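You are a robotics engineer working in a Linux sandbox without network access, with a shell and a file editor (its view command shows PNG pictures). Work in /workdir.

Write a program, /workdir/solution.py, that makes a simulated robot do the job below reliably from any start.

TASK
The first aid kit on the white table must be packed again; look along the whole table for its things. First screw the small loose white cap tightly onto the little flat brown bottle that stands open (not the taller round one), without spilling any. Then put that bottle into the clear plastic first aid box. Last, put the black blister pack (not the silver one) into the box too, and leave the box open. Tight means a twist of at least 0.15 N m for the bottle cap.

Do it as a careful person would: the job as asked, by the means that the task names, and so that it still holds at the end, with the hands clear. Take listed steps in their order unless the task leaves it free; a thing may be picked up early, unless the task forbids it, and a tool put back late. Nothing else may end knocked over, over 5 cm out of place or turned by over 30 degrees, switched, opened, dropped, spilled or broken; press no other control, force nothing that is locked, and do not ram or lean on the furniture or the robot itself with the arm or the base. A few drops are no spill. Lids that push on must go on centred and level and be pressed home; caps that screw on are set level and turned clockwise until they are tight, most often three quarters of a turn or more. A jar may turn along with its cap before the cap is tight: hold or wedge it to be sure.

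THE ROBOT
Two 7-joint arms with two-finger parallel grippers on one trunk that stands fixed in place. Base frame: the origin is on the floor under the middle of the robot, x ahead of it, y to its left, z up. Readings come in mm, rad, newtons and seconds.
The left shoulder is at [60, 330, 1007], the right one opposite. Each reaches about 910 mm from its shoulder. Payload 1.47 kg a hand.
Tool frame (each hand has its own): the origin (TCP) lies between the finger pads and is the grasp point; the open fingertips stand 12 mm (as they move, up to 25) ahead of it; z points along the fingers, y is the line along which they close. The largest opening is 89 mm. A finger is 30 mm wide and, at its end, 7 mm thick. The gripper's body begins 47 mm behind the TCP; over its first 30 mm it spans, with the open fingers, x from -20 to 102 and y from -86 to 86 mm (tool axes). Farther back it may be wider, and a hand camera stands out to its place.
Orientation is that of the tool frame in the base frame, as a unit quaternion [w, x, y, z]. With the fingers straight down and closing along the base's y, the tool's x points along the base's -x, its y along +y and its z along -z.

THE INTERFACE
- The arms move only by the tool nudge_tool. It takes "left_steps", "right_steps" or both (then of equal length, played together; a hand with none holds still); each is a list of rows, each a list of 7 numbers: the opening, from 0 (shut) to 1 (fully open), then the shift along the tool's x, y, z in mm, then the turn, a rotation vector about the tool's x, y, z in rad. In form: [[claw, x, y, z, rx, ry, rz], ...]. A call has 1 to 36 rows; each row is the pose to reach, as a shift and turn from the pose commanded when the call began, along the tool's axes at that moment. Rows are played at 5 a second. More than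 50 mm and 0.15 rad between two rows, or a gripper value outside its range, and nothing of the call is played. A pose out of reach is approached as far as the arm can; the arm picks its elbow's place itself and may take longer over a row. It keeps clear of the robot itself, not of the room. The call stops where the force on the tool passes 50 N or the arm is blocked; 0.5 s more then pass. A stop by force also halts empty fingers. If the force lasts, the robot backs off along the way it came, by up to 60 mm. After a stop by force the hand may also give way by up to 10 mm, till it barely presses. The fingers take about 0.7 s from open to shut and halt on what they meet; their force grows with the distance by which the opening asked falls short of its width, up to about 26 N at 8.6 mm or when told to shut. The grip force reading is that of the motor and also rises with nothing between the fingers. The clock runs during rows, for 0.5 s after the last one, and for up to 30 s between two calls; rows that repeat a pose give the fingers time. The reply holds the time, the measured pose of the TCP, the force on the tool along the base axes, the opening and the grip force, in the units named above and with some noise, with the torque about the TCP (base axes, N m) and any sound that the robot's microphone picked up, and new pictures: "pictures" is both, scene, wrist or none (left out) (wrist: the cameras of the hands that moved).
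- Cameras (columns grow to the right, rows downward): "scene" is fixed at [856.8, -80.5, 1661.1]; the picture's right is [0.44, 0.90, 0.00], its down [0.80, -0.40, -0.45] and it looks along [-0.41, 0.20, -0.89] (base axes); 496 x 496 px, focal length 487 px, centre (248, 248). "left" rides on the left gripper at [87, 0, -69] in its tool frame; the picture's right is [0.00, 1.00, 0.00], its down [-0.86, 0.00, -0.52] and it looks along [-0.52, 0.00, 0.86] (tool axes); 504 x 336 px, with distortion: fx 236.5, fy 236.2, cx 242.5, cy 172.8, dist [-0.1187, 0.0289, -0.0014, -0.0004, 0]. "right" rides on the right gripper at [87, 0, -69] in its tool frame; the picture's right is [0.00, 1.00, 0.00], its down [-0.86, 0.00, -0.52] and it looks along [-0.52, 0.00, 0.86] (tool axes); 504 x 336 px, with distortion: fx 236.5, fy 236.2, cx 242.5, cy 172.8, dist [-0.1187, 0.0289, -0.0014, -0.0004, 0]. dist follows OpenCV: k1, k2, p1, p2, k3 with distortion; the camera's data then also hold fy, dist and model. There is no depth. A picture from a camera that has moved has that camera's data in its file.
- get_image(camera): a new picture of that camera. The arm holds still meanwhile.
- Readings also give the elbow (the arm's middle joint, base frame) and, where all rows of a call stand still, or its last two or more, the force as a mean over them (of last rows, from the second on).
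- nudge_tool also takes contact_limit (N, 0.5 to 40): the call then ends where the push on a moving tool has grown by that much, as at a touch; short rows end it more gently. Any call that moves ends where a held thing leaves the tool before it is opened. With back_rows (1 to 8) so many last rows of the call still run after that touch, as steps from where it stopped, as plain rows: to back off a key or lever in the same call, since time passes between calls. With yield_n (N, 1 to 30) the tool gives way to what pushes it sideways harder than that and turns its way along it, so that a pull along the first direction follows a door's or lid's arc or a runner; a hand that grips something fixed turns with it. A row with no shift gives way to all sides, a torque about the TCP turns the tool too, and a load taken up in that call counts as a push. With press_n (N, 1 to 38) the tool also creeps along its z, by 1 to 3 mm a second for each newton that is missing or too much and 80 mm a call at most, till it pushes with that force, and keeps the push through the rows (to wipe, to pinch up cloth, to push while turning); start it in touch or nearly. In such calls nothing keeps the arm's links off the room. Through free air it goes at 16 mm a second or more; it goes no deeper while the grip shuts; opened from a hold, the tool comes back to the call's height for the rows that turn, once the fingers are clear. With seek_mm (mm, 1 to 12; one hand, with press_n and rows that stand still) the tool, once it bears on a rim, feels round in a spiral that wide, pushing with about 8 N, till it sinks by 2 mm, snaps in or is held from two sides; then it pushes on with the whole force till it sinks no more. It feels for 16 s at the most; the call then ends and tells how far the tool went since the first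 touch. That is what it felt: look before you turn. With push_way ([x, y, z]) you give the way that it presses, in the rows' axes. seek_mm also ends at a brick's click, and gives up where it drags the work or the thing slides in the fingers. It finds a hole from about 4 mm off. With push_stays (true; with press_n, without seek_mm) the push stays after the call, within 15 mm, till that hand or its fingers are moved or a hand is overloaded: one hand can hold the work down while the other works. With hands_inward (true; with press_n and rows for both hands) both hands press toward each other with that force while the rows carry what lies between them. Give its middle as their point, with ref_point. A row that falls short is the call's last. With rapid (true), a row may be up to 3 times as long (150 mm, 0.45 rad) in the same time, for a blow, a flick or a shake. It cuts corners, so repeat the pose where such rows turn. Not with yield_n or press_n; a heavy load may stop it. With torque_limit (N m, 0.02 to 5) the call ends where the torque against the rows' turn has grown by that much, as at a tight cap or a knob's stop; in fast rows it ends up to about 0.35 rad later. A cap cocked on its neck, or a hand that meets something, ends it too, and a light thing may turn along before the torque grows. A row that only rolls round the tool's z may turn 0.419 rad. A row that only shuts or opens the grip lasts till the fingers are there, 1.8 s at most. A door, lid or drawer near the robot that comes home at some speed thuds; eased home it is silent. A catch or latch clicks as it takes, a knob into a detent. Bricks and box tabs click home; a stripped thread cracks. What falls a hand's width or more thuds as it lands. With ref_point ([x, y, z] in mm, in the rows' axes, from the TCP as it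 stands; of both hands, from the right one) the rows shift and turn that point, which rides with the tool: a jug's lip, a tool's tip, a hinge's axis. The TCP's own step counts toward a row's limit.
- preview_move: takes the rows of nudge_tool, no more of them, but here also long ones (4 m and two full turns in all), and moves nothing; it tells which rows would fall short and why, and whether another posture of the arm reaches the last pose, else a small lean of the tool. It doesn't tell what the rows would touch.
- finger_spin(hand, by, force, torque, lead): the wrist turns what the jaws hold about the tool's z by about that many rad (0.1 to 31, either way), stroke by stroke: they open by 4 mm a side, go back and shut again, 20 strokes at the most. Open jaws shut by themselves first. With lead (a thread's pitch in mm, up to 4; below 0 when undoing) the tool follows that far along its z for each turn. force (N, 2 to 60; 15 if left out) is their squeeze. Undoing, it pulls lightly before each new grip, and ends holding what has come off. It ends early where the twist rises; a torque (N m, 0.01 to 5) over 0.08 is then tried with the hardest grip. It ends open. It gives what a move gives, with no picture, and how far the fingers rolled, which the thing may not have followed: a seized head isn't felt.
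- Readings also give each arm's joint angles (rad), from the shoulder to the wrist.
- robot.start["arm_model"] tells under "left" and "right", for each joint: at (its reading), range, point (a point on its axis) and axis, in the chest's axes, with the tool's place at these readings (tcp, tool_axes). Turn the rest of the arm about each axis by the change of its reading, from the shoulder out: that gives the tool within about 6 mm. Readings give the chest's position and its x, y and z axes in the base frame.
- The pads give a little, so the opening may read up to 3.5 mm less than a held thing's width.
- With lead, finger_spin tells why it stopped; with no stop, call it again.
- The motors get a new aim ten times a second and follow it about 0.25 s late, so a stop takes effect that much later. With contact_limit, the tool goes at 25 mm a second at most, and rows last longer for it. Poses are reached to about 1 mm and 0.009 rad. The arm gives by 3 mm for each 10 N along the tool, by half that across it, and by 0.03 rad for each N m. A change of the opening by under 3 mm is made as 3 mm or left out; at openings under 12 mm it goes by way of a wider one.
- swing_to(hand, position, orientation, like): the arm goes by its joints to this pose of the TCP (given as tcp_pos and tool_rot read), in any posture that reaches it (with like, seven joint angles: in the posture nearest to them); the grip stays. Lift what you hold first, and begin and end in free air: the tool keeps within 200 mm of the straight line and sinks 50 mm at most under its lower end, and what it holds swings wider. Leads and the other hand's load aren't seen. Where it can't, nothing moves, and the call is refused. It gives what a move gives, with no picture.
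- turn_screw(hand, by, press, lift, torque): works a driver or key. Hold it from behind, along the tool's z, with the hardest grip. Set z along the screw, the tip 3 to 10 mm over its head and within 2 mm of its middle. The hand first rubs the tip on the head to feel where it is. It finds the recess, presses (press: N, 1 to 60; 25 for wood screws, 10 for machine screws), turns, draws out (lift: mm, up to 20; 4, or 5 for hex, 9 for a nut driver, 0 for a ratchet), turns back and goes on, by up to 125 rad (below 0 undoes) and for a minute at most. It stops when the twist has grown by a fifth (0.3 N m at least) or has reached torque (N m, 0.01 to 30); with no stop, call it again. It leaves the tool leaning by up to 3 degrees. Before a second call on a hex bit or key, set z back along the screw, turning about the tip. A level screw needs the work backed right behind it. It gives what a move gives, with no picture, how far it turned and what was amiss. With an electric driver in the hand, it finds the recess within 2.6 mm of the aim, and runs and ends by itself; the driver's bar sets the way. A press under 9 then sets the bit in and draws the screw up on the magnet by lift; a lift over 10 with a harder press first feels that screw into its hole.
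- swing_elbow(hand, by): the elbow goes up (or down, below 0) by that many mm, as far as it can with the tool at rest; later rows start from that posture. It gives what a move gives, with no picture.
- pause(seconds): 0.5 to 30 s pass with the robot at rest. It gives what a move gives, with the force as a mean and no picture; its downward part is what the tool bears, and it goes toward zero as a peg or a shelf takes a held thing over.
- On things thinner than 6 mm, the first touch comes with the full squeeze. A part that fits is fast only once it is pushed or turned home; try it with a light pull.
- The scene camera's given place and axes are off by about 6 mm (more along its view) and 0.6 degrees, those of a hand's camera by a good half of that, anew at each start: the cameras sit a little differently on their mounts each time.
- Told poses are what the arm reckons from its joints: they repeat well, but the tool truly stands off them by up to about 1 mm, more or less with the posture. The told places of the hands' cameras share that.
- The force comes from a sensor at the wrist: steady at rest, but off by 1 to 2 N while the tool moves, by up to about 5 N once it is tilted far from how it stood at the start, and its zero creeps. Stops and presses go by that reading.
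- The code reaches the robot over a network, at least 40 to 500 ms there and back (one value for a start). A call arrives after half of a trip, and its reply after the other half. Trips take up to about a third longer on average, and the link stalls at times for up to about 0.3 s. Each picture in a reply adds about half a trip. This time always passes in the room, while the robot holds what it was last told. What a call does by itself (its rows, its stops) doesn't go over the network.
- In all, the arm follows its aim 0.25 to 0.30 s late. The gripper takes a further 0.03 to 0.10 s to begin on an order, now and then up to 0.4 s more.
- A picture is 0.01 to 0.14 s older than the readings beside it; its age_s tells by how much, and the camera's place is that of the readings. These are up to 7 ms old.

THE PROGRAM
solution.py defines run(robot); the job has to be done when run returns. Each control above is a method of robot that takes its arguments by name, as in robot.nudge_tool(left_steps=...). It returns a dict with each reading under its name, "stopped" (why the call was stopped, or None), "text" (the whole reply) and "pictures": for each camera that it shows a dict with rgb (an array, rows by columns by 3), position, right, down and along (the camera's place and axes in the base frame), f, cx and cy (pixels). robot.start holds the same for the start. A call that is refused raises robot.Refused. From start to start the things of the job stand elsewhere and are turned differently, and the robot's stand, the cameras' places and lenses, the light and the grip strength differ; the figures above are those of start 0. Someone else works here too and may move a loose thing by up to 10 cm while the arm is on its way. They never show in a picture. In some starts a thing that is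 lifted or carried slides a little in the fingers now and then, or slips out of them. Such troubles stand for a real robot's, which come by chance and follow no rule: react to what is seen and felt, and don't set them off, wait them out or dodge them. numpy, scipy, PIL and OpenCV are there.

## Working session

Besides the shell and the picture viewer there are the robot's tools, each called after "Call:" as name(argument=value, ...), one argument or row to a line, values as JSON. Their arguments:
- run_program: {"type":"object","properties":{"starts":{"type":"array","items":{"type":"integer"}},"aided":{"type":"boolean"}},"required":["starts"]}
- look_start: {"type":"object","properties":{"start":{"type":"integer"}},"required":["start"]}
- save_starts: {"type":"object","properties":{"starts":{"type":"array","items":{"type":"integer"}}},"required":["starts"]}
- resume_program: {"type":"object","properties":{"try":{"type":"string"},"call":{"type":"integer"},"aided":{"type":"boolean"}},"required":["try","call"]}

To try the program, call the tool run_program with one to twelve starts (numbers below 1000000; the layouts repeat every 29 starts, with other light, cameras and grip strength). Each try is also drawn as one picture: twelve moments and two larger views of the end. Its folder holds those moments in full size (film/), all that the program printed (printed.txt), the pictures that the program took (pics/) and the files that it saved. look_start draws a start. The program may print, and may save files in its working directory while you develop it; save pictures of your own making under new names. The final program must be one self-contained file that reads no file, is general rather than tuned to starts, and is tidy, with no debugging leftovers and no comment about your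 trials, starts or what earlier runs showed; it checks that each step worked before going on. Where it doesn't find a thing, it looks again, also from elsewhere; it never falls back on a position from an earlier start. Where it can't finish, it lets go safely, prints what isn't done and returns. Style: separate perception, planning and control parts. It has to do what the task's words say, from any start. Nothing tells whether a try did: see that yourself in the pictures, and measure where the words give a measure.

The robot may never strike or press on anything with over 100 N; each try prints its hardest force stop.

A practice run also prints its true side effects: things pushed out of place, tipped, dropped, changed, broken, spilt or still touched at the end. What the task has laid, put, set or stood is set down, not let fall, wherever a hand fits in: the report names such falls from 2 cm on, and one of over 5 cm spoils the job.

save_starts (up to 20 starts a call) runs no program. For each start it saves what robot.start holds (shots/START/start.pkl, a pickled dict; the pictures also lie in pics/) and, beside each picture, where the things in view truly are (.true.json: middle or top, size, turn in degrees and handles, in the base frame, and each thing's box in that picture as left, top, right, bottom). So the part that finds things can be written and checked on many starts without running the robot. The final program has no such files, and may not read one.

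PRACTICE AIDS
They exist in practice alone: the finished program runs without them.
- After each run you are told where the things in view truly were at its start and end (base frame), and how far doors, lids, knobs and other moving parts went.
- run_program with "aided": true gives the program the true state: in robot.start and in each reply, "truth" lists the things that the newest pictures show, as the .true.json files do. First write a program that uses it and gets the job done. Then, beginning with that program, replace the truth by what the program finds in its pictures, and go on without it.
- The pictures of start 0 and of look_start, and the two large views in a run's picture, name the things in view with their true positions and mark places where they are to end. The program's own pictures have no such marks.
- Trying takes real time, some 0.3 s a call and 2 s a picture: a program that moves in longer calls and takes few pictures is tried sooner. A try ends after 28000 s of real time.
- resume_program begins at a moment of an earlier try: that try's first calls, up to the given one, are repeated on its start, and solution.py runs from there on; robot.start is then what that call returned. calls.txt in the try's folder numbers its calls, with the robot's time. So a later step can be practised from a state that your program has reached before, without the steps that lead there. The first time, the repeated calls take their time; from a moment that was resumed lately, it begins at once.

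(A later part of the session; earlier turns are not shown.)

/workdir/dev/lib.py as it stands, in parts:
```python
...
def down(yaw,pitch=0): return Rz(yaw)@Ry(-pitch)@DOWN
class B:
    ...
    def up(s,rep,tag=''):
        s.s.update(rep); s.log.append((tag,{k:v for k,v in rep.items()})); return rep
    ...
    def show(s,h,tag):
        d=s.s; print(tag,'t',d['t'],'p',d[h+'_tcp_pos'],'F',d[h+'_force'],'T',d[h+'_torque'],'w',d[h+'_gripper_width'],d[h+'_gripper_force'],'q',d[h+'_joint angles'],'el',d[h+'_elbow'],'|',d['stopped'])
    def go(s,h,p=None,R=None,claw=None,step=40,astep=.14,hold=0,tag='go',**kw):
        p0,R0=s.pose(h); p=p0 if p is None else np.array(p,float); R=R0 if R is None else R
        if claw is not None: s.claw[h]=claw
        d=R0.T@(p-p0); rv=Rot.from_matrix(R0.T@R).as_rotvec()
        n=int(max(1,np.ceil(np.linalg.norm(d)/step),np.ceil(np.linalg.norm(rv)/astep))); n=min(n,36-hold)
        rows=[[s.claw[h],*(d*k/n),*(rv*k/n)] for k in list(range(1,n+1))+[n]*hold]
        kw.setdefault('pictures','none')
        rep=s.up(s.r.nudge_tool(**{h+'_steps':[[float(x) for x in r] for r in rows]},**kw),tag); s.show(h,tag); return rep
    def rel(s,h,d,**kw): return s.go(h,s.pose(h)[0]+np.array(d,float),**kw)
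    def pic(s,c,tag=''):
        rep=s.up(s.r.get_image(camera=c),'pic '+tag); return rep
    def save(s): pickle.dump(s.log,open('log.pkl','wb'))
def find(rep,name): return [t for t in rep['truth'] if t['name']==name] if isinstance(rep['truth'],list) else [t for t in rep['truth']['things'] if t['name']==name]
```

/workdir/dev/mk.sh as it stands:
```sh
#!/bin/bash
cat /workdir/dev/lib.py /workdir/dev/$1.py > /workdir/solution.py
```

View /workdir/v/a.png

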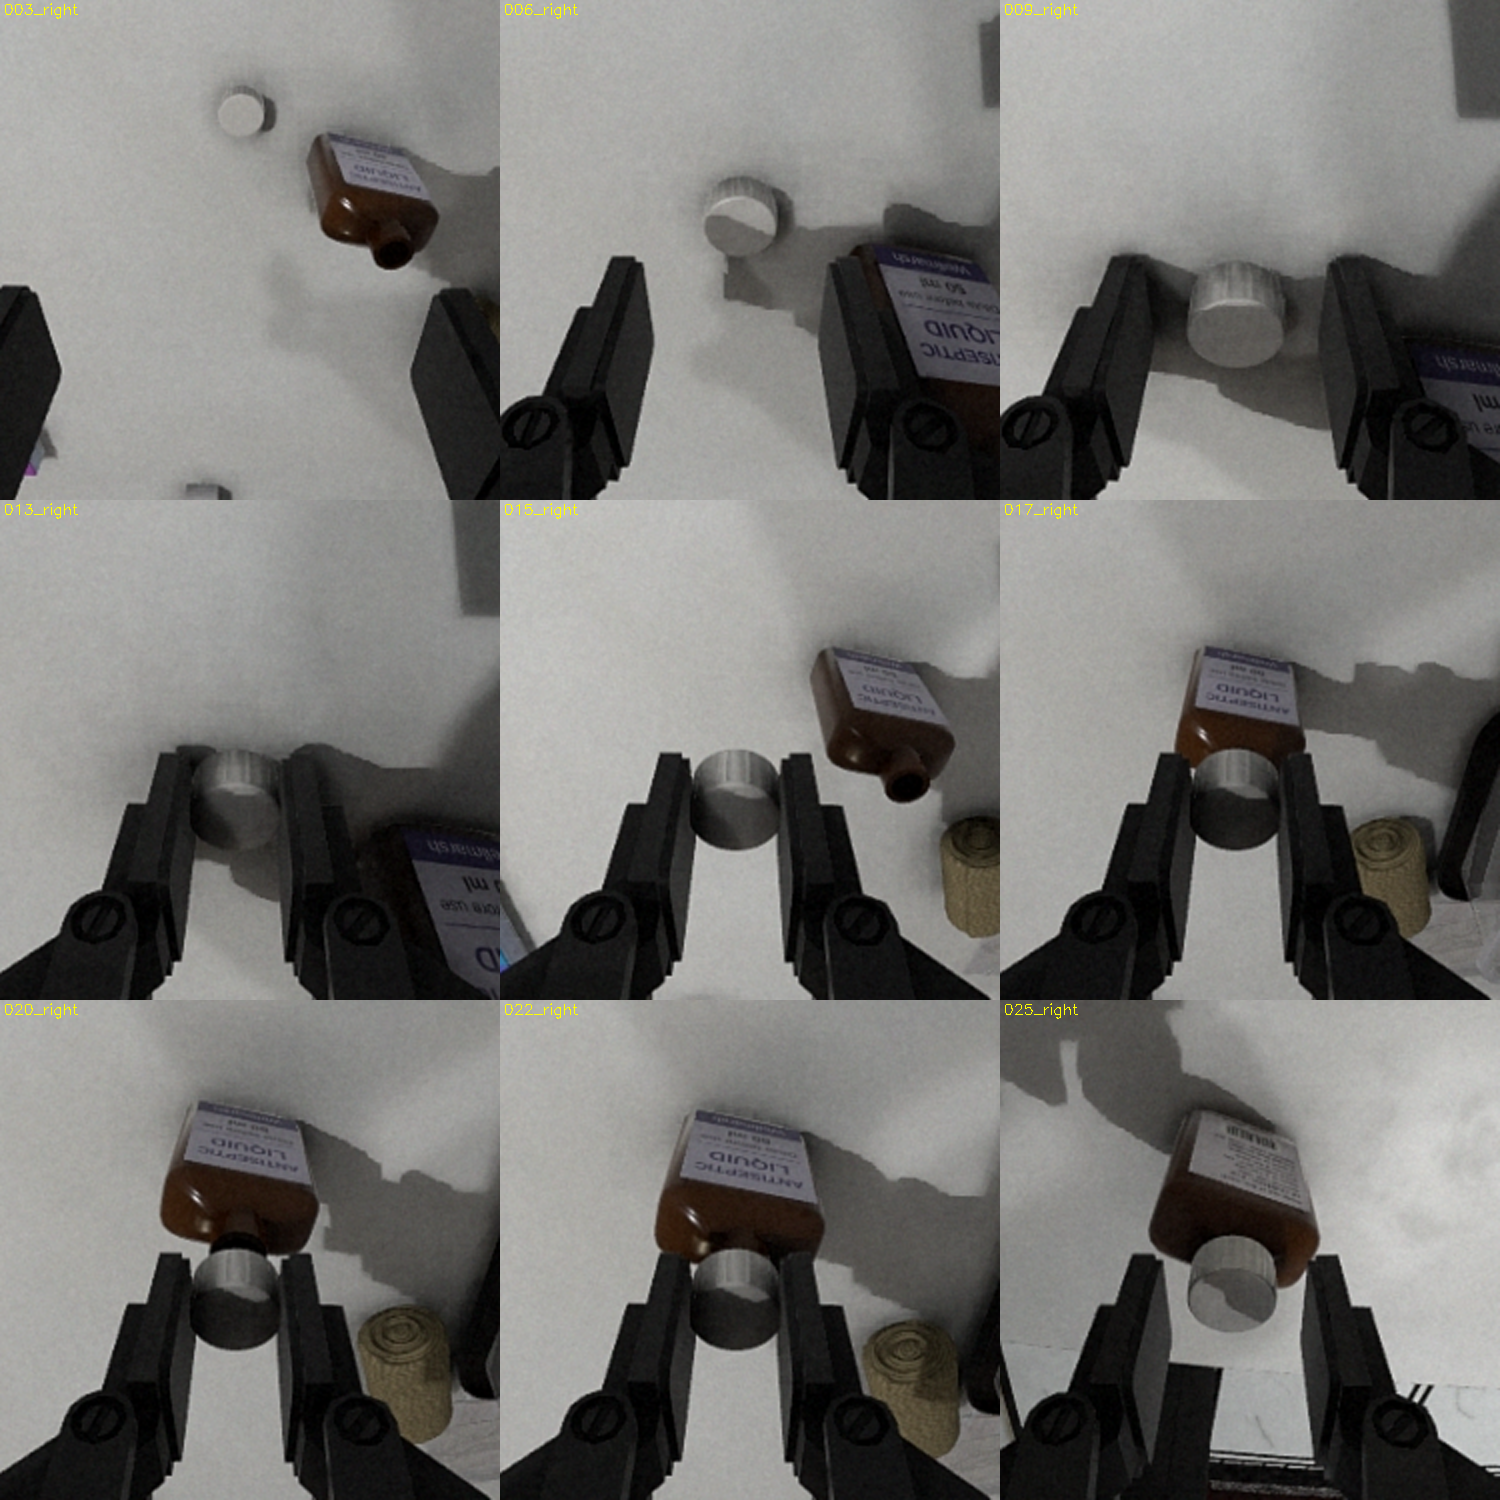

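```bash
cd /workdir; cat >> dev/lib.py <<'E'
def tr(b):
    for tag,rep in b.log[::-1]:
        if 'truth' in rep: break
    out=[]
    for n in('bottle cap','antiseptic bottle'):
        for t in find(rep,n): out.append(f"{n[-6:]} {t['centre']} yaw {t.get('yaw')} tilt {t.get('tilt')} z {t.get('foot_top_z')}")
    print('      ',' | '.join(out))
def short(b,h,tag):
    d=b.s; print(tag,'t',d['t'],'p',d[h+'_tcp_pos'],'F',d[h+'_force'],'T',d[h+'_torque'],'w',d[h+'_gripper_width'],'q7',d[h+'_joint angles'][6],'|',(d['stopped'] or '')[:70])
B.show=short
E
cat > dev/e2.py <<'E'
def run(robot):
    b=B(robot); h='right'
    cap=np.array(find(robot.start,'bottle cap')[0]['centre']); bot=np.array(find(robot.start,'antiseptic bottle')[0]['centre'])
    b.go('left',[380,300,1050])
    Y=1.2
    b.go(h,[cap[0],cap[1],900],down(Y),claw=.45)
    b.go(h,[cap[0],cap[1],770],down(Y),hold=1)
    b.go(h,[cap[0],cap[1],757],down(Y),hold=3); b.go(h,[cap[0],cap[1],757],down(Y),hold=2)
    b.go(h,claw=0,hold=3); b.pic(h)
    b.go(h,[cap[0],cap[1],870],step=25)
    b.go(h,[bot[0],bot[1],850],hold=2); b.pic(h); tr(b)
    for dx,dy in [(0,0),(1,0),(-1,0),(0,1),(0,-1),(2,0),(-2,0),(0,2),(0,-2),(3,0),(0,3)]:
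        print('offset',dx,dy)
        bot=np.array(find(b.s,'antiseptic bottle')[0]['centre'])
        b.go(h,[bot[0]+dx,bot[1]+dy,848],down(Y),hold=2)
        b.go(h,[bot[0]+dx,bot[1]+dy,828],down(Y),step=1,contact_limit=4,tag='touch'); tr(b)
        b.rel(h,[0,0,12],step=6,tag='up'); tr(b)
    b.save()
E
dev/mk.sh e2
```

```text
(no output)
```

Call:
run_program(
  starts=[0],
  aided=true,
)

```text
start 0: the program ran to its end; ended at 51 s after 43 calls; force stops 0; side effects: none; picture: runs/004_start0/film.png
truly, at the start (base frame, mm): antiseptic bottle middle [640.0, -48.0, 773.0], turned -103.0 degrees; first aid box middle [736.0, 211.0, 770.0], turned 1.0 degrees; blister pack middle [592.0, 322.0, 732.0], turned -7.0 degrees; bottle cap middle [610.0, -110.0, 737.0], turned 0.0 degrees; gauze bandage middle [694.0, 217.0, 751.0]; contents list middle [585.0, -345.0, 731.0], its own corners [[538.0, -422.0, 730.0], [643.0, -415.0, 730.0], [632.0, -268.0, 730.0], [528.0, -275.0, 731.0]], 100% lying open; surgical tape roll middle [689.0, 130.0, 757.0], turned 90.0 degrees; cotton wool roll middle [737.0, 288.0, 753.0]; first aid lid middle [736.0, 210.0, 736.0], turned -179.0 degrees; blister pack middle [695.0, -310.0, 732.0], turned 14.0 degrees
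truly, at the end (base frame, mm): antiseptic bottle middle [640.0, -48.0, 773.0], turned -103.0 degrees; first aid box middle [736.0, 211.0, 770.0], turned 1.0 degrees; blister pack middle [592.0, 322.0, 732.0], turned -7.0 degrees; bottle cap middle [610.0, -110.0, 737.0], turned 0.0 degrees; blister pack middle [695.0, -310.0, 732.0], turned 14.0 degrees; crepe bandage middle [780.0, 48.0, 750.0]; surgical tape roll middle [689.0, 130.0, 757.0], turned 90.0 degrees; contents list middle [585.0, -345.0, 731.0], its own corners [[538.0, -422.0, 730.0], [643.0, -415.0, 730.0], [632.0, -268.0, 730.0], [528.0, -275.0, 731.0]], 100% lying open; Monday lid middle [772.0, -322.0, 754.0], turned to -0.0 degrees (shut 0.0, open 125.0); Tuesday lid middle [798.0, -321.0, 754.0], turned to -0.0 degrees (shut 0.0, open 125.0); Wednesday lid middle [824.0, -320.0, 754.0], turned to -0.0 degrees (shut 0.0, open 125.0); tweezer arm middle [707.0, -391.0, 735.0], turned to -0.0 degrees (shut 0.0, open 2.0); tweezers middle [700.0, -390.0, 732.0], turned 84.0 degrees; Thursday lid middle [850.0, -319.0, 754.0], turned to -0.0 degrees (shut 0.0, open 125.0); pill box middle [850.0, -318.0, 741.0], turned 2.0 degrees; gauze bandage middle [694.0, 217.0, 751.0]
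truly, parts that move: Monday lid turns from 0 (shut) to 125 (open) degrees: -0 at the start, -0 to -0 on the way, -0 at the end; Tuesday lid turns from 0 (shut) to 125 (open) degrees: -0 at the start, -0 to -0 on the way, -0 at the end; tweezer arm turns from 0 (shut) to 2 (open) degrees: -0 at the start, -0 to -0 on the way, -0 at the end; Wednesday lid turns from 0 (shut) to 125 (open) degrees: -0 at the start, -0 to -0 on the way, -0 at the end; Thursday lid turns from 0 (shut) to 125 (open) degrees: -0 at the start, -0 to -0 on the way, -0 at the end; Friday lid turns from 0 (shut) to 125 (open) degrees: -0 at the start, -0 to -0 on the way, -0 at the end
, 817.0]
up t 36.6 p [594.7, -111.8, 960.7] F [0.1, -0.4, -0.2] T [0.06, 0.01, -0.01] w 0.0 q7 -3.056 | 
       le cap [610.0, -110.0, 737.0] yaw 0.0 tilt 0 z [730.0, 744.0] | bottle [640.0, -48.0, 773.0] yaw -103.0 tilt 0 z [730.0, 817.0]
offset 0 2
go t 38.3 p [594.9, -113.3, 959.8] F [0.1, 0.2, 0.0] T [-0.02, 0.01, 0.0] w 0.0 q7 -3.06 | 
touch t 39.7 p [595.7, -109.7, 951.7] F [0.1, 0.0, 0.2] T [0.01, 0.01, 0.0] w 0.0 q7 -3.058 | 
       le cap [610.0, -110.0, 737.0] yaw 0.0 tilt 0 z [730.0, 744.0] | bottle [640.0, -48.0, 773.0] yaw -103.0 tilt 0 z [730.0, 817.0]
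up t 40.9 p [595.9, -110.1, 963.8] F [0.2, 0.0, 0.0] T [0.01, 0.02, -0.01] w 0.0 q7 -3.06 | 
       le cap [610.0, -110.0, 737.0] yaw 0.0 tilt 0 z [730.0, 744.0] | bottle [640.0, -48.0, 773.0] yaw -103.0 tilt 0 z [730.0, 817.0]
offset 0 -2
go t 41.8 p [595.9, -110.0, 963.9] F [0.2, 0.1, 0.2] T [-0.02, 0.02, 0.0] w 0.0 q7 -3.061 | 
touch t 42.9 p [597.1, -110.6, 959.5] F [0.1, 0.2, 0.0] T [-0.02, 0.01, 0.0] w 0.0 q7 -3.063 | 
       le cap [610.0, -110.0, 737.0] yaw 0.0 tilt 0 z [730.0, 744.0] | bottle [640.0, -48.0, 773.0] yaw -103.0 tilt 0 z [730.0, 817.0]
up t 44.4 p [597.3, -111.8, 970.4] F [0.2, 0.2, 0.5] T [-0.02, 0.02, 0.0] w 0.0 q7 -3.061 | 
       le cap [610.0, -110.0, 737.0] yaw 0.0 tilt 0 z [730.0, 744.0] | bottle [640.0, -48.0, 773.0] yaw -103.0 tilt 0 z [730.0, 817.0]
offset 3 0
go t 45.3 p [597.2, -111.7, 970.2] F [0.1, 0.3, 0.5] T [-0.04, 0.01, 0.0] w 0.0 q7 -3.061 | 
touch t 46.6 p [597.7, -107.9, 961.9] F [-0.1, 0.4, -0.1] T [-0.05, -0.01, 0.01] w 0.0 q7 -3.056 | 
       le cap [610.0, -110.0, 737.0] yaw 0.0 tilt 0 z [730.0, 744.0] | bottle [640.0, -48.0, 773.0] yaw -103.0 tilt 0 z [730.0, 817.0]
up t 47.9 p [598.1, -109.9, 972.1] F [0.0, 0.2, 0.0] T [-0.02, 0.0, 0.0] w 0.0 q7 -3.065 | 
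       le cap [610.0, -110.0, 737.0] yaw 0.0 tilt 0 z [730.0, 744.0] | bottle [640.0, -48.0, 773.0] yaw -103.0 tilt 0 z [730.0, 817.0]
offset 0 3
go t 48.8 p [598.2, -110.0, 972.3] F [0.0, 0.1, 0.0] T [-0.01, -0.01, 0.01] w 0.0 q7 -3.065 | 
touch t 49.9 p [598.9, -109.3, 967.5] F [0.0, 0.1, 0.0] T [-0.02, 0.0, 0.0] w 0.0 q7 -3.063 | 
       le cap [610.0, -110.0, 737.0] yaw 0.0 tilt 0 z [730.0, 744.0] | bottle [640.0, -48.0, 773.0] yaw -103.0 tilt 0 z [730.0, 817.0]
up t 51.2 p [599.5, -110.2, 974.3] F [-0.1, 0.3, -0.2] T [-0.03, -0.03, -0.01] w 0.0 q7 -3.061 | 
       le cap [610.0, -110.0, 737.0] yaw 0.0 tilt 0 z [730.0, 744.0] | bottle [640.0, -48.0, 773.0] yaw -103.0 tilt 0 z [730.0, 817.0]
```

```bash
cd /workdir; sed -i 's/Y=1.2/Y=-0.6/' dev/e2.py; dev/mk.sh e2
```

```text
(no output)
```

Call:
run_program(
  starts=[0],
  aided=true,
)

```text
start 0: the program ran to its end; ended at 59 s after 43 calls; force stops 0; side effects: antiseptic bottle/cap is still touched; picture: runs/005_start0/film.png
truly, at the start (base frame, mm): antiseptic bottle middle [640.0, -48.0, 773.0], turned -103.0 degrees; first aid box middle [736.0, 211.0, 770.0], turned 1.0 degrees; blister pack middle [592.0, 322.0, 732.0], turned -7.0 degrees; bottle cap middle [610.0, -110.0, 737.0], turned 0.0 degrees; gauze bandage middle [694.0, 217.0, 751.0]; contents list middle [585.0, -345.0, 731.0], its own corners [[538.0, -422.0, 730.0], [643.0, -415.0, 730.0], [632.0, -268.0, 730.0], [528.0, -275.0, 731.0]], 100% lying open; surgical tape roll middle [689.0, 130.0, 757.0], turned 90.0 degrees; cotton wool roll middle [737.0, 288.0, 753.0]; first aid lid middle [736.0, 210.0, 736.0], turned -179.0 degrees; blister pack middle [695.0, -310.0, 732.0], turned 14.0 degrees
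truly, at the end (base frame, mm): antiseptic bottle middle [640.0, -41.0, 773.0], turned -102.0 degrees; first aid box middle [736.0, 211.0, 770.0], turned 1.0 degrees; blister pack middle [592.0, 322.0, 732.0], turned -7.0 degrees; bottle cap middle [640.0, -38.0, 836.0], turned -1.0 degrees; crepe bandage middle [780.0, 48.0, 750.0]; surgical tape roll middle [689.0, 130.0, 757.0], turned 90.0 degrees; gauze bandage middle [694.0, 217.0, 751.0]; first aid lid middle [736.0, 210.0, 736.0], turned -179.0 degrees; blister pack middle [695.0, -310.0, 732.0], turned 14.0 degrees; Monday lid middle [772.0, -322.0, 754.0], turned to -0.0 degrees (shut 0.0, open 125.0); gauze swab middle [893.0, 136.0, 732.0], its own corners [[868.0, 93.0, 734.0], [936.0, 112.0, 731.0], [917.0, 179.0, 732.0], [850.0, 160.0, 732.0]], 100% lying open; plaster strip middle [868.0, 172.0, 731.0], its own corners [[825.0, 106.0, 731.0], [911.0, 106.0, 731.0], [911.0, 238.0, 731.0], [825.0, 238.0, 730.0]], 100% lying open; contents list middle [585.0, -345.0, 731.0], its own corners [[538.0, -422.0, 730.0], [643.0, -415.0, 730.0], [632.0, -268.0, 730.0], [528.0, -275.0, 731.0]], 100% lying open; Tuesday lid middle [798.0, -321.0, 754.0], turned to -0.0 degrees (shut 0.0, open 125.0); clear plastic bag middle [893.0, 168.0, 732.0]; Wednesday lid middle [824.0, -320.0, 754.0], turned to -0.0 degrees (shut 0.0, open 125.0)
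truly, parts that move: Monday lid turns from 0 (shut) to 125 (open) degrees: -0 at the start, -0 to -0 on the way, -0 at the end; Tuesday lid turns from 0 (shut) to 125 (open) degrees: -0 at the start, -0 to -0 on the way, -0 at the end; Wednesday lid turns from 0 (shut) to 125 (open) degrees: -0 at the start, -0 to -0 on the way, -0 at the end; tweezer arm turns from 0 (shut) to 2 (open) degrees: -0 at the start, -0 to -0 on the way, -0 at the end; Thursday lid turns from 0 (shut) to 125 (open) degrees: -0 at the start, -0 to -0 on the way, -0 at the end; Friday lid turns from 0 (shut) to 125 (open) degrees: -0 at the start, -0 to -0 on the way, -0 at the end
0.0, 0.4, 0.3] T [-0.06, -0.01, 0.0] w 22.8 q7 -2.382 | 
touch t 45.3 p [640.2, -39.4, 847.1] F [0.2, 0.3, 0.8] T [-0.06, 0.01, 0.0] w 22.8 q7 -2.382 | stopped in row 6 (right hand): the force on the tool changed by as muc
       le cap [639.0, -39.0, 824.0] yaw -1.0 tilt 1 z [817.0, 831.0] | bottle [640.0, -41.0, 773.0] yaw -102.0 tilt 0 z [730.0, 817.0]
up t 46.4 p [640.0, -39.2, 859.4] F [0.2, 0.2, -0.7] T [-0.02, 0.03, -0.01] w 22.8 q7 -2.375 | 
       le cap [639.0, -39.0, 836.0] yaw -1.0 tilt 1 z [829.0, 843.0] | bottle [640.0, -41.0, 773.0] yaw -102.0 tilt 0 z [730.0, 817.0]
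offset 0 -2
go t 47.7 p [639.7, -42.1, 847.9] F [0.2, -0.7, 0.0] T [0.09, 0.02, 0.0] w 22.8 q7 -2.384 | 
touch t 49.3 p [640.2, -42.0, 847.4] F [0.1, -0.6, 0.5] T [0.09, 0.02, 0.01] w 22.8 q7 -2.382 | stopped in row 5 (right hand): the force on the tool changed by as muc
       le cap [639.0, -42.0, 824.0] yaw -1.0 tilt 1 z [817.0, 831.0] | bottle [640.0, -41.0, 773.0] yaw -102.0 tilt 0 z [730.0, 817.0]
up t 50.4 p [640.0, -42.9, 858.8] F [0.2, -0.2, -0.1] T [0.03, 0.02, 0.0] w 22.8 q7 -2.377 | 
       le cap [639.0, -43.0, 836.0] yaw -1.0 tilt 1 z [829.0, 843.0] | bottle [640.0, -41.0, 773.0] yaw -102.0 tilt 0 z [730.0, 817.0]
offset 3 0
go t 51.7 p [642.6, -40.8, 849.0] F [-0.1, 0.1, 0.1] T [-0.01, -0.01, 0.0] w 22.8 q7 -2.375 | 
touch t 53.5 p [643.2, -40.6, 847.3] F [0.2, -0.1, 0.3] T [0.01, 0.01, 0.0] w 22.8 q7 -2.375 | stopped in row 6 (right hand): the force on the tool changed by as muc
       le cap [642.0, -40.0, 824.0] yaw -1.0 tilt 1 z [817.0, 831.0] | bottle [640.0, -41.0, 774.0] yaw -102.0 tilt 0 z [730.0, 817.0]
up t 54.6 p [642.8, -40.6, 859.4] F [-0.2, 0.6, -0.1] T [-0.09, -0.02, 0.0] w 22.8 q7 -2.368 | 
       le cap [642.0, -41.0, 836.0] yaw -1.0 tilt 1 z [829.0, 843.0] | bottle [640.0, -41.0, 773.0] yaw -102.0 tilt 0 z [730.0, 817.0]
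offset 0 3
go t 55.9 p [640.4, -38.6, 848.0] F [-0.1, 0.0, 0.5] T [0.0, -0.02, 0.0] w 22.8 q7 -2.368 | 
touch t 57.6 p [640.8, -38.6, 847.2] F [-0.3, 0.2, 0.6] T [-0.01, -0.06, 0.0] w 22.8 q7 -2.367 | stopped in row 5 (right hand): the force on the tool changed by as muc
       le cap [640.0, -38.0, 824.0] yaw -1.0 tilt 1 z [817.0, 831.0] | bottle [640.0, -41.0, 774.0] yaw -102.0 tilt 0 z [730.0, 817.0]
up t 58.7 p [640.7, -38.0, 858.8] F [0.4, 0.4, -0.1] T [-0.06, 0.05, -0.01] w 22.8 q7 -2.36 | 
       le cap [640.0, -38.0, 836.0] yaw -1.0 tilt 1 z [828.0, 843.0] | bottle [640.0, -41.0, 773.0] yaw -102.0 tilt 0 z [730.0, 817.0]
```

```bash
cd /workdir; cut -c1-150 runs/005_start0/printed.txt | head -56
```

```text
go t 1.1 p [379.5, 299.9, 1050.1] F [0.1, 0.3, 0.0] T [-0.04, 0.02, 0.0] w 88.8 q7 -2.868 | 
go t 3.3 p [609.8, -110.2, 899.6] F [0.3, -0.1, -0.5] T [0.02, 0.04, 0.0] w 40.5 q7 -2.525 | 
go t 5.1 p [610.3, -109.3, 769.9] F [0.0, 0.2, 0.0] T [-0.03, 0.0, 0.0] w 40.5 q7 -2.606 | 
go t 6.6 p [612.3, -111.7, 762.0] F [-0.3, -2.0, 6.7] T [0.36, -0.15, -0.02] w 40.5 q7 -2.627 | 
go t 7.9 p [612.1, -111.3, 761.0] F [-1.0, -3.6, 12.2] T [0.65, -0.32, -0.05] w 40.0 q7 -2.621 | 
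go t 9.8 p [611.6, -108.8, 760.2] F [0.5, -0.9, 11.2] T [0.57, -0.3, -0.07] w 22.8 q7 -2.625 | 
go t 11.7 p [608.1, -107.0, 862.1] F [0.3, -0.1, 0.1] T [0.02, 0.04, -0.01] w 22.8 q7 -2.529 | 
go t 13.2 p [640.4, -48.4, 849.9] F [0.0, 0.5, 0.1] T [-0.07, 0.0, 0.01] w 22.8 q7 -2.431 | 
       le cap [639.0, -49.0, 827.0] yaw -1.0 tilt 2 z [819.0, 834.0] | bottle [640.0, -41.0, 773.0] yaw -102.0 tilt 0 z [730.0, 817.0]
offset 0 0
go t 14.7 p [639.4, -41.0, 847.9] F [0.1, 0.0, 0.0] T [0.01, 0.02, 0.01] w 22.8 q7 -2.412 | 
touch t 16.5 p [640.0, -40.8, 846.9] F [0.6, 0.0, 0.0] T [-0.01, 0.07, 0.0] w 22.8 q7 -2.416 | stopped in row 6 (right hand): the force on the tool ch
       le cap [639.0, -41.0, 824.0] yaw -1.0 tilt 1 z [816.0, 831.0] | bottle [639.0, -41.0, 774.0] yaw -102.0 tilt 0 z [730.0, 817.0]
up t 17.6 p [640.0, -41.0, 859.8] F [0.3, 0.0, 0.0] T [0.0, 0.05, -0.01] w 22.8 q7 -2.409 | 
       le cap [639.0, -41.0, 836.0] yaw -1.0 tilt 1 z [829.0, 844.0] | bottle [640.0, -41.0, 773.0] yaw -102.0 tilt 0 z [730.0, 817.0]
offset 1 0
go t 18.9 p [640.8, -40.9, 847.0] F [-0.2, 0.5, 0.1] T [-0.07, -0.02, 0.0] w 22.8 q7 -2.414 | 
touch t 20.6 p [641.3, -40.9, 846.9] F [0.1, 0.2, 0.6] T [-0.02, 0.04, 0.0] w 22.8 q7 -2.412 | stopped in row 5 (right hand): the force on the tool ch
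       le cap [640.0, -41.0, 824.0] yaw -1.0 tilt 1 z [817.0, 831.0] | bottle [640.0, -41.0, 774.0] yaw -102.0 tilt 0 z [730.0, 817.0]
up t 21.7 p [641.2, -40.8, 859.0] F [0.0, -0.1, 0.1] T [0.02, 0.0, 0.0] w 22.8 q7 -2.405 | 
       le cap [640.0, -41.0, 836.0] yaw -1.0 tilt 1 z [829.0, 843.0] | bottle [640.0, -41.0, 773.0] yaw -102.0 tilt 0 z [730.0, 817.0]
offset -1 0
go t 23.0 p [638.7, -41.0, 848.0] F [0.0, 0.2, 0.3] T [-0.04, -0.01, 0.0] w 22.8 q7 -2.412 | 
touch t 24.7 p [639.3, -41.0, 847.5] F [-0.1, 0.3, 0.5] T [-0.05, -0.04, 0.0] w 22.8 q7 -2.414 | stopped in row 5 (right hand): the force on the tool 
       le cap [638.0, -41.0, 824.0] yaw -1.0 tilt 1 z [817.0, 832.0] | bottle [640.0, -41.0, 773.0] yaw -102.0 tilt 0 z [730.0, 817.0]
up t 25.8 p [639.2, -41.0, 859.5] F [-0.1, -0.1, -0.6] T [0.02, -0.01, 0.0] w 22.8 q7 -2.405 | 
       le cap [638.0, -41.0, 836.0] yaw -1.0 tilt 1 z [829.0, 844.0] | bottle [640.0, -41.0, 773.0] yaw -102.0 tilt 0 z [730.0, 817.0]
offset 0 1
go t 27.1 p [639.5, -39.7, 847.4] F [0.1, 0.4, 0.1] T [-0.06, 0.01, 0.0] w 22.8 q7 -2.405 | 
touch t 28.9 p [639.8, -39.5, 847.1] F [-0.4, 0.1, 0.4] T [-0.01, -0.06, -0.01] w 22.8 q7 -2.403 | stopped in row 5 (right hand): the force on the too
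       le cap [639.0, -39.0, 824.0] yaw -1.0 tilt 1 z [817.0, 831.0] | bottle [640.0, -41.0, 773.0] yaw -102.0 tilt 0 z [730.0, 817.0]
up t 30.0 p [639.5, -39.7, 859.2] F [0.0, -0.3, -0.2] T [0.05, 0.0, -0.01] w 22.8 q7 -2.396 | 
       le cap [639.0, -40.0, 836.0] yaw -1.0 tilt 1 z [829.0, 843.0] | bottle [640.0, -41.0, 773.0] yaw -102.0 tilt 0 z [730.0, 817.0]
offset 0 -1
go t 31.3 p [640.0, -42.1, 848.1] F [-0.4, 0.3, 0.1] T [-0.04, -0.06, 0.0] w 22.8 q7 -2.405 | 
touch t 33.0 p [640.4, -42.1, 847.4] F [0.2, -0.1, 0.1] T [0.0, 0.02, 0.01] w 22.8 q7 -2.4 | stopped in row 5 (right hand): the force on the tool chan
       le cap [640.0, -42.0, 824.0] yaw -1.0 tilt 1 z [817.0, 831.0] | bottle [640.0, -41.0, 773.0] yaw -102.0 tilt 0 z [730.0, 817.0]
up t 34.1 p [640.0, -42.1, 860.1] F [0.0, 0.0, 0.1] T [-0.01, -0.01, 0.0] w 22.8 q7 -2.393 | 
       le cap [639.0, -42.0, 837.0] yaw -1.0 tilt 1 z [830.0, 844.0] | bottle [640.0, -41.0, 773.0] yaw -102.0 tilt 0 z [730.0, 817.0]
offset 2 0
go t 35.4 p [641.5, -41.1, 847.4] F [-0.2, 0.2, 0.0] T [-0.03, -0.04, 0.0] w 22.8 q7 -2.395 | 
touch t 37.0 p [642.0, -40.7, 847.1] F [0.0, 0.4, 0.0] T [-0.05, 0.01, 0.0] w 22.8 q7 -2.402 | stopped in row 4 (right hand): the force on the tool ch
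       le cap [641.0, -41.0, 824.0] yaw -1.0 tilt 1 z [817.0, 831.0] | bottle [640.0, -41.0, 774.0] yaw -102.0 tilt 0 z [730.0, 817.0]
up t 38.1 p [642.0, -41.1, 859.1] F [0.5, 0.1, 0.0] T [-0.02, 0.08, 0.0] w 22.8 q7 -2.395 | 
       le cap [641.0, -41.0, 836.0] yaw -1.0 tilt 1 z [829.0, 843.0] | bottle [640.0, -41.0, 773.0] yaw -102.0 tilt 0 z [730.0, 817.0]
offset -2 0
go t 39.4 p [638.0, -41.3, 847.9] F [0.1, 0.1, -0.3] T [-0.01, 0.02, 0.0] w 22.8 q7 -2.391 | 
touch t 41.1 p [638.2, -41.0, 847.6] F [-0.2, 0.5, 1.0] T [-0.07, -0.01, 0.0] w 22.8 q7 -2.389 | stopped in row 5 (right hand): the force on the tool 
       le cap [638.0, -41.0, 824.0] yaw -1.0 tilt 1 z [817.0, 831.0] | bottle [640.0, -41.0, 774.0] yaw -102.0 tilt 0 z [730.0, 817.0]
up t 42.2 p [637.7, -41.3, 859.2] F [0.4, 0.0, 0.2] T [0.01, 0.05, 0.0] w 22.8 q7 -2.382 | 
       le cap [637.0, -41.0, 836.0] yaw -1.0 tilt 1 z [829.0, 843.0] | bottle [640.0, -41.0, 773.0] yaw -102.0 tilt 0 z [730.0, 817.0]
offset 0 2
go t 43.5 p [640.2, -39.4, 848.0] F [0.0, 0.4, 0.3] T [-0.06, -0.01, 0.0] w 22.8 q7 -2.382 | 
touch t 45.3 p [640.2, -39.4, 847.1] F [0.2, 0.3, 0.8] T [-0.06, 0.01, 0.0] w 22.8 q7 -2.382 | stopped in row 6 (right hand): the force on the tool ch
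       le cap [639.0, -39.0, 824.0] yaw -1.0 tilt 1 z [817.0, 831.0] | bottle [640.0, -41.0, 773.0] yaw -102.0 tilt 0 z [730.0, 817.0]
up t 46.4 p [640.0, -39.2, 859.4] F [0.2, 0.2, -0.7] T [-0.02, 0.03, -0.01] w 22.8 q7 -2.375 | 
```

```bash
cd /workdir; cat > dev/e3.py <<'E'
def run(robot):
    b=B(robot); h='right'
    cap=np.array(find(robot.start,'bottle cap')[0]['centre']); bot=np.array(find(robot.start,'antiseptic bottle')[0]['centre'])
    b.go('left',[380,300,1050])
    Y=-0.1
    b.go(h,[cap[0],cap[1],900],down(Y),claw=.45)
    b.go(h,[cap[0],cap[1],770],down(Y),hold=1)
    b.go(h,[cap[0],cap[1],757],down(Y),hold=3); b.go(h,[cap[0],cap[1],757],down(Y),hold=2)
    b.go(h,claw=0,hold=3); 
    b.go(h,[cap[0],cap[1],870],step=25)
    b.go(h,[bot[0],bot[1],855],hold=2); b.pic(h); tr(b)
    bot=np.array(find(b.s,'antiseptic bottle')[0]['centre'])
    b.go(h,[bot[0],bot[1],848],down(Y),hold=3)
    b.go(h,[bot[0],bot[1],828],down(Y),step=1,contact_limit=4,tag='touch'); tr(b)
    for k in range(2):
        r=b.up(robot.nudge_tool(right_steps=[[0,0,0,0,0,0,0]]*6,press_n=5*(k+1),pictures='none')); b.show(h,'press'); tr(b)
    print(r['text'])
    for k in range(14):
        r=b.up(robot.nudge_tool(right_steps=[[0,0,0,0,0,0,.13*j] for j in (1,2,3)],press_n=6,pictures='none')); b.show(h,'turn'); tr(b)
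    print(r['text'])
    b.pic(h)
    b.save()
E
dev/mk.sh e3
```

```text
(no output)
```

Call:
run_program(
  starts=[6],
  aided=true,
)

```text
start 6: the program ran to its end; ended at 44 s after 28 calls; force stops 0; side effects: antiseptic bottle/cap is still touched; picture: runs/006_start6/film.png
truly, at the start (base frame, mm): antiseptic bottle middle [679.0, -9.0, 773.0], turned 52.0 degrees; first aid box middle [736.0, 211.0, 770.0], turned 1.0 degrees; blister pack middle [591.0, 240.0, 732.0], turned 69.0 degrees; bottle cap middle [610.0, -110.0, 737.0], turned 0.0 degrees; contents list middle [585.0, -345.0, 731.0], its own corners [[538.0, -422.0, 730.0], [643.0, -415.0, 730.0], [632.0, -268.0, 730.0], [528.0, -275.0, 731.0]], 100% lying open; blister pack middle [695.0, -310.0, 732.0], turned 14.0 degrees
truly, at the end (base frame, mm): antiseptic bottle middle [695.0, -4.0, 774.0], turned 17.0 degrees; first aid box middle [736.0, 211.0, 770.0], turned 1.0 degrees; blister pack middle [591.0, 240.0, 732.0], turned 69.0 degrees; bottle cap middle [680.0, -9.0, 824.0], turned 47.0 degrees; crepe bandage middle [780.0, 48.0, 750.0]; surgical tape roll middle [689.0, 130.0, 757.0], turned 90.0 degrees; gauze bandage middle [694.0, 217.0, 751.0]; first aid lid middle [736.0, 210.0, 736.0], turned -179.0 degrees; gauze swab middle [893.0, 136.0, 732.0], its own corners [[868.0, 93.0, 734.0], [936.0, 112.0, 731.0], [917.0, 179.0, 732.0], [850.0, 160.0, 732.0]], 100% lying open; plaster strip middle [868.0, 172.0, 731.0], its own corners [[825.0, 106.0, 731.0], [911.0, 106.0, 731.0], [911.0, 238.0, 731.0], [825.0, 238.0, 730.0]], 100% lying open; clear plastic bag middle [893.0, 168.0, 732.0]; cotton wool roll middle [737.0, 288.0, 753.0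]; blister pack middle [695.0, -310.0, 732.0], turned 14.0 degrees; Monday lid middle [772.0, -322.0, 754.0], turned to -0.0 degrees (shut 0.0, open 125.0); Tuesday lid middle [798.0, -321.0, 754.0], turned to -0.0 degrees (shut 0.0, open 125.0); Wednesday lid middle [824.0, -320.0, 754.0], turned to -0.0 degrees (shut 0.0, open 125.0)
truly, parts that move: Monday lid turns from 0 (shut) to 125 (open) degrees: -0 at the start, -0 to -0 on the way, -0 at the end; Tuesday lid turns from 0 (shut) to 125 (open) degrees: -0 at the start, -0 to -0 on the way, -0 at the end; Wednesday lid turns from 0 (shut) to 125 (open) degrees: -0 at the start, -0 to -0 on the way, -0 at the end; tweezer arm turns from 0 (shut) to 2 (open) degrees: -0 at the start, -0 to -0 on the way, -0 at the end; Thursday lid turns from 0 (shut) to 125 (open) degrees: -0 at the start, -0 to -0 on the way, -0 at the end; Friday lid turns from 0 (shut) to 125 (open) degrees: -0 at the start, -0 to -0 on the way, -0 at the end
[682.0, -9.0, 824.0] yaw -156.0 tilt 1 z [817.0, 831.0] | bottle [685.0, -1.0, 773.0] yaw 34.0 tilt 0 z [730.0, 817.0]
turn t 34.9 p [680.3, -8.8, 844.3] F [0.0, 0.9, 6.3] T [0.09, 0.01, -0.01] w 22.7 q7 0.305 | 
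       le cap [682.0, -9.0, 824.0] yaw -179.0 tilt 1 z [817.0, 831.0] | bottle [688.0, -1.0, 773.0] yaw 29.0 tilt 0 z [730.0, 817.0]
turn t 36.3 p [680.0, -8.9, 844.3] F [0.2, 0.9, 5.3] T [0.09, -0.04, 0.0] w 22.7 q7 0.681 | 
       le cap [682.0, -10.0, 824.0] yaw 159.0 tilt 1 z [817.0, 831.0] | bottle [691.0, -1.0, 773.0] yaw 24.0 tilt 0 z [730.0, 817.0]
turn t 37.7 p [680.0, -8.7, 844.2] F [-0.7, 0.8, 6.3] T [0.07, -0.03, 0.01] w 22.7 q7 1.065 | 
       le cap [682.0, -10.0, 824.0] yaw 137.0 tilt 1 z [817.0, 831.0] | bottle [694.0, -3.0, 773.0] yaw 18.0 tilt 0 z [730.0, 817.0]
turn t 39.1 p [679.7, -8.5, 844.3] F [-0.4, 0.5, 6.0] T [0.1, -0.06, 0.01] w 22.7 q7 1.452 | 
       le cap [681.0, -10.0, 824.0] yaw 114.0 tilt 1 z [817.0, 831.0] | bottle [694.0, -3.0, 773.0] yaw 17.0 tilt 0 z [730.0, 817.0]
turn t 40.5 p [680.1, -8.5, 844.3] F [-1.0, 0.5, 5.5] T [0.11, -0.03, 0.01] w 22.7 q7 1.834 | 
       le cap [681.0, -10.0, 824.0] yaw 92.0 tilt 1 z [817.0, 831.0] | bottle [695.0, -4.0, 774.0] yaw 17.0 tilt 0 z [730.0, 817.0]
turn t 41.8 p [679.8, -8.1, 844.3] F [-0.9, 1.0, 6.1] T [0.07, -0.02, 0.01] w 22.7 q7 2.218 | 
       le cap [680.0, -9.0, 824.0] yaw 70.0 tilt 1 z [817.0, 831.0] | bottle [695.0, -4.0, 774.0] yaw 17.0 tilt 0 z [730.0, 817.0]
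turn t 43.2 p [679.8, -8.4, 844.4] F [-0.7, 0.9, 5.3] T [0.08, -0.01, 0.01] w 22.7 q7 2.606 | 
       le cap [680.0, -9.0, 824.0] yaw 47.0 tilt 0 z [817.0, 831.0] | bottle [695.0, -4.0, 774.0] yaw 17.0 tilt 0 z [730.0, 817.0]
t: 43.2
left_tcp_pos: [374.7, 246.6, 1075.1]
left_tool_rot: [0.0, 0.001, 1.0, 0.001]
left_force: [0.3, 0.1, -0.1]
left_torque: [-0.01, 0.04, -0.01]
left_gripper_width: 88.8
left_gripper_force: 0.0
left_joint angles: [0.888, -0.597, -0.454, 2.206, -0.251, 1.487, -2.618]
left_elbow: [-1.0, 442.1, 1276.0]
right_tcp_pos: [679.8, -8.4, 844.4]
right_tool_rot: [0.0, -0.355, 0.935, 0.0]
right_force: [-0.7, 0.9, 5.3]
right_torque: [0.08, -0.01, 0.01]
right_gripper_width: 22.7
right_gripper_force: 21.2
right_joint angles: [0.855, 1.159, -0.925, 0.866, 0.836, 1.408, 2.606]
right_elbow: [275.9, -145.1, 1095.1]
right joints allow a turn about the tool's z of: [0.524, -5.934]
chest position: [-0.4, 0.2, 1006.8]
chest axes: [[1.0, 0.0, 0.0001], [0.0, 1.0, 0.0], [-0.0001, 0.0, 1.0]]
stops so far: 1
```

```bash
cd /workdir; cut -c1-150 runs/006_start6/printed.txt | grep -v -E '^(left_|chest|right_(tool|joint|elbow))'
```

```text
go t 2.4 p [374.8, 246.6, 1075.0] F [0.0, 0.1, -0.1] T [-0.02, -0.01, 0.01] w 88.8 q7 -2.62 | stopped in row 5 (left hand): the arm was blocked (forea
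go t 4.8 p [609.7, -109.4, 900.1] F [0.2, 0.4, 0.0] T [-0.03, 0.01, 0.0] w 40.0 q7 -3.002 | 
go t 6.6 p [610.4, -109.7, 769.8] F [0.2, 0.1, 0.0] T [-0.01, 0.02, -0.01] w 40.0 q7 -2.965 | 
go t 8.2 p [609.7, -110.9, 756.6] F [-0.2, 0.2, 0.3] T [-0.01, -0.04, 0.0] w 40.0 q7 -2.957 | 
go t 9.5 p [610.2, -109.5, 757.8] F [-0.2, 0.3, 0.4] T [-0.03, -0.04, 0.0] w 40.0 q7 -2.955 | 
go t 11.5 p [610.2, -109.5, 757.8] F [-0.3, 0.2, 0.4] T [-0.03, -0.06, 0.0] w 22.7 q7 -2.955 | 
go t 13.3 p [609.6, -109.4, 869.9] F [0.0, -0.2, -0.1] T [0.03, 0.0, -0.01] w 22.7 q7 -2.885 | 
go t 15.3 p [678.2, -8.4, 855.1] F [-0.1, 0.1, 0.5] T [-0.01, -0.02, -0.01] w 22.7 q7 -2.716 | 
       le cap [678.0, -9.0, 834.0] yaw 0.0 tilt 0 z [827.0, 841.0] | bottle [679.0, -9.0, 773.0] yaw 52.0 tilt 0 z [730.0, 817.0]
go t 17.2 p [679.3, -9.7, 848.1] F [-0.2, 0.1, 0.4] T [0.0, -0.03, 0.0] w 22.7 q7 -2.717 | 
touch t 19.5 p [679.6, -9.2, 844.9] F [0.1, 0.2, 0.8] T [-0.01, -0.01, 0.0] w 22.7 q7 -2.716 | stopped in row 8 (right hand): the force on the tool ch
       le cap [679.0, -10.0, 824.0] yaw 0.0 tilt 0 z [817.0, 831.0] | bottle [679.0, -9.0, 773.0] yaw 52.0 tilt 0 z [730.0, 817.0]
press t 21.5 p [680.0, -9.0, 844.9] F [-1.5, -0.4, 5.5] T [-0.02, 0.05, 0.01] w 22.7 q7 -2.716 | 
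       le cap [680.0, -10.0, 824.0] yaw 0.0 tilt 0 z [817.0, 831.0] | bottle [679.0, -9.0, 774.0] yaw 52.0 tilt 0 z [730.0, 817.0]
press t 23.5 p [680.3, -9.1, 844.5] F [-2.0, -1.0, 9.9] T [-0.03, 0.11, 0.02] w 22.7 q7 -2.717 | 
       le cap [680.0, -9.0, 824.0] yaw 0.0 tilt 0 z [817.0, 831.0] | bottle [679.0, -9.0, 773.0] yaw 52.0 tilt 0 z [730.0, 817.0]
t: 23.5
right_tcp_pos: [680.3, -9.1, 844.5]
right_force: [-2.0, -1.0, 9.9]
right_mean force: [-1.92, -0.94, 8.65]
right_torque: [-0.03, 0.11, 0.02]
right_gripper_width: 22.7
right_gripper_force: 21.5
right joints allow a turn about the tool's z of: [5.934, -0.349]
stops so far: 1
turn t 25.0 p [680.4, -9.4, 844.4] F [-0.6, -0.2, 6.3] T [0.0, 0.03, 0.01] w 22.7 q7 -2.342 | 
       le cap [680.0, -9.0, 824.0] yaw -22.0 tilt 0 z [817.0, 831.0] | bottle [680.0, -8.0, 773.0] yaw 49.0 tilt 0 z [730.0, 817.0]
turn t 26.4 p [679.9, -9.8, 844.7] F [-0.9, -0.6, 5.5] T [-0.02, 0.03, 0.01] w 22.7 q7 -1.97 | 
       le cap [680.0, -10.0, 824.0] yaw -45.0 tilt 0 z [817.0, 831.0] | bottle [680.0, -7.0, 773.0] yaw 48.0 tilt 0 z [730.0, 817.0]
turn t 27.8 p [679.7, -9.3, 844.7] F [-0.3, 0.6, 4.9] T [0.02, 0.03, 0.0] w 22.7 q7 -1.592 | 
       le cap [680.0, -9.0, 824.0] yaw -67.0 tilt 0 z [817.0, 831.0] | bottle [680.0, -7.0, 773.0] yaw 47.0 tilt 0 z [730.0, 817.0]
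turn t 29.2 p [680.1, -9.9, 844.7] F [-0.3, -0.2, 6.1] T [0.03, 0.05, 0.0] w 22.7 q7 -1.213 | 
       le cap [681.0, -9.0, 824.0] yaw -89.0 tilt 1 z [817.0, 831.0] | bottle [680.0, -5.0, 773.0] yaw 44.0 tilt 0 z [730.0, 817.0]
turn t 30.7 p [680.1, -9.6, 844.7] F [-1.5, -0.5, 5.4] T [0.04, 0.02, 0.0] w 22.7 q7 -0.831 | 
       le cap [681.0, -9.0, 824.0] yaw -112.0 tilt 0 z [817.0, 831.0] | bottle [682.0, -4.0, 774.0] yaw 40.0 tilt 0 z [730.0, 817.0]
turn t 32.1 p [680.2, -9.7, 844.6] F [0.4, 0.0, 5.5] T [0.05, 0.01, -0.01] w 22.7 q7 -0.456 | 
       le cap [682.0, -9.0, 824.0] yaw -134.0 tilt 1 z [817.0, 831.0] | bottle [682.0, -3.0, 773.0] yaw 39.0 tilt 0 z [730.0, 817.0]
turn t 33.5 p [680.1, -9.2, 844.4] F [-0.4, -0.3, 6.3] T [0.02, 0.03, 0.0] w 22.7 q7 -0.073 | 
       le cap [682.0, -9.0, 824.0] yaw -156.0 tilt 1 z [817.0, 831.0] | bottle [685.0, -1.0, 773.0] yaw 34.0 tilt 0 z [730.0, 817.0]
turn t 34.9 p [680.3, -8.8, 844.3] F [0.0, 0.9, 6.3] T [0.09, 0.01, -0.01] w 22.7 q7 0.305 | 
       le cap [682.0, -9.0, 824.0] yaw -179.0 tilt 1 z [817.0, 831.0] | bottle [688.0, -1.0, 773.0] yaw 29.0 tilt 0 z [730.0, 817.0]
turn t 36.3 p [680.0, -8.9, 844.3] F [0.2, 0.9, 5.3] T [0.09, -0.04, 0.0] w 22.7 q7 0.681 | 
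       le cap [682.0, -10.0, 824.0] yaw 159.0 tilt 1 z [817.0, 831.0] | bottle [691.0, -1.0, 773.0] yaw 24.0 tilt 0 z [730.0, 817.0]
turn t 37.7 p [680.0, -8.7, 844.2] F [-0.7, 0.8, 6.3] T [0.07, -0.03, 0.01] w 22.7 q7 1.065 | 
       le cap [682.0, -10.0, 824.0] yaw 137.0 tilt 1 z [817.0, 831.0] | bottle [694.0, -3.0, 773.0] yaw 18.0 tilt 0 z [730.0, 817.0]
turn t 39.1 p [679.7, -8.5, 844.3] F [-0.4, 0.5, 6.0] T [0.1, -0.06, 0.01] w 22.7 q7 1.452 | 
       le cap [681.0, -10.0, 824.0] yaw 114.0 tilt 1 z [817.0, 831.0] | bottle [694.0, -3.0, 773.0] yaw 17.0 tilt 0 z [730.0, 817.0]
turn t 40.5 p [680.1, -8.5, 844.3] F [-1.0, 0.5, 5.5] T [0.11, -0.03, 0.01] w 22.7 q7 1.834 | 
       le cap [681.0, -10.0, 824.0] yaw 92.0 tilt 1 z [817.0, 831.0] | bottle [695.0, -4.0, 774.0] yaw 17.0 tilt 0 z [730.0, 817.0]
turn t 41.8 p [679.8, -8.1, 844.3] F [-0.9, 1.0, 6.1] T [0.07, -0.02, 0.01] w 22.7 q7 2.218 | 
       le cap [680.0, -9.0, 824.0] yaw 70.0 tilt 1 z [817.0, 831.0] | bottle [695.0, -4.0, 774.0] yaw 17.0 tilt 0 z [730.0, 817.0]
turn t 43.2 p [679.8, -8.4, 844.4] F [-0.7, 0.9, 5.3] T [0.08, -0.01, 0.01] w 22.7 q7 2.606 | 
       le cap [680.0, -9.0, 824.0] yaw 47.0 tilt 0 z [817.0, 831.0] | bottle [695.0, -4.0, 774.0] yaw 17.0 tilt 0 z [730.0, 817.0]
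t: 43.2
right_tcp_pos: [679.8, -8.4, 844.4]
right_force: [-0.7, 0.9, 5.3]
right_torque: [0.08, -0.01, 0.01]
right_gripper_width: 22.7
right_gripper_force: 21.2
right joints allow a turn about the tool's z of: [0.524, -5.934]
stops so far: 1
```

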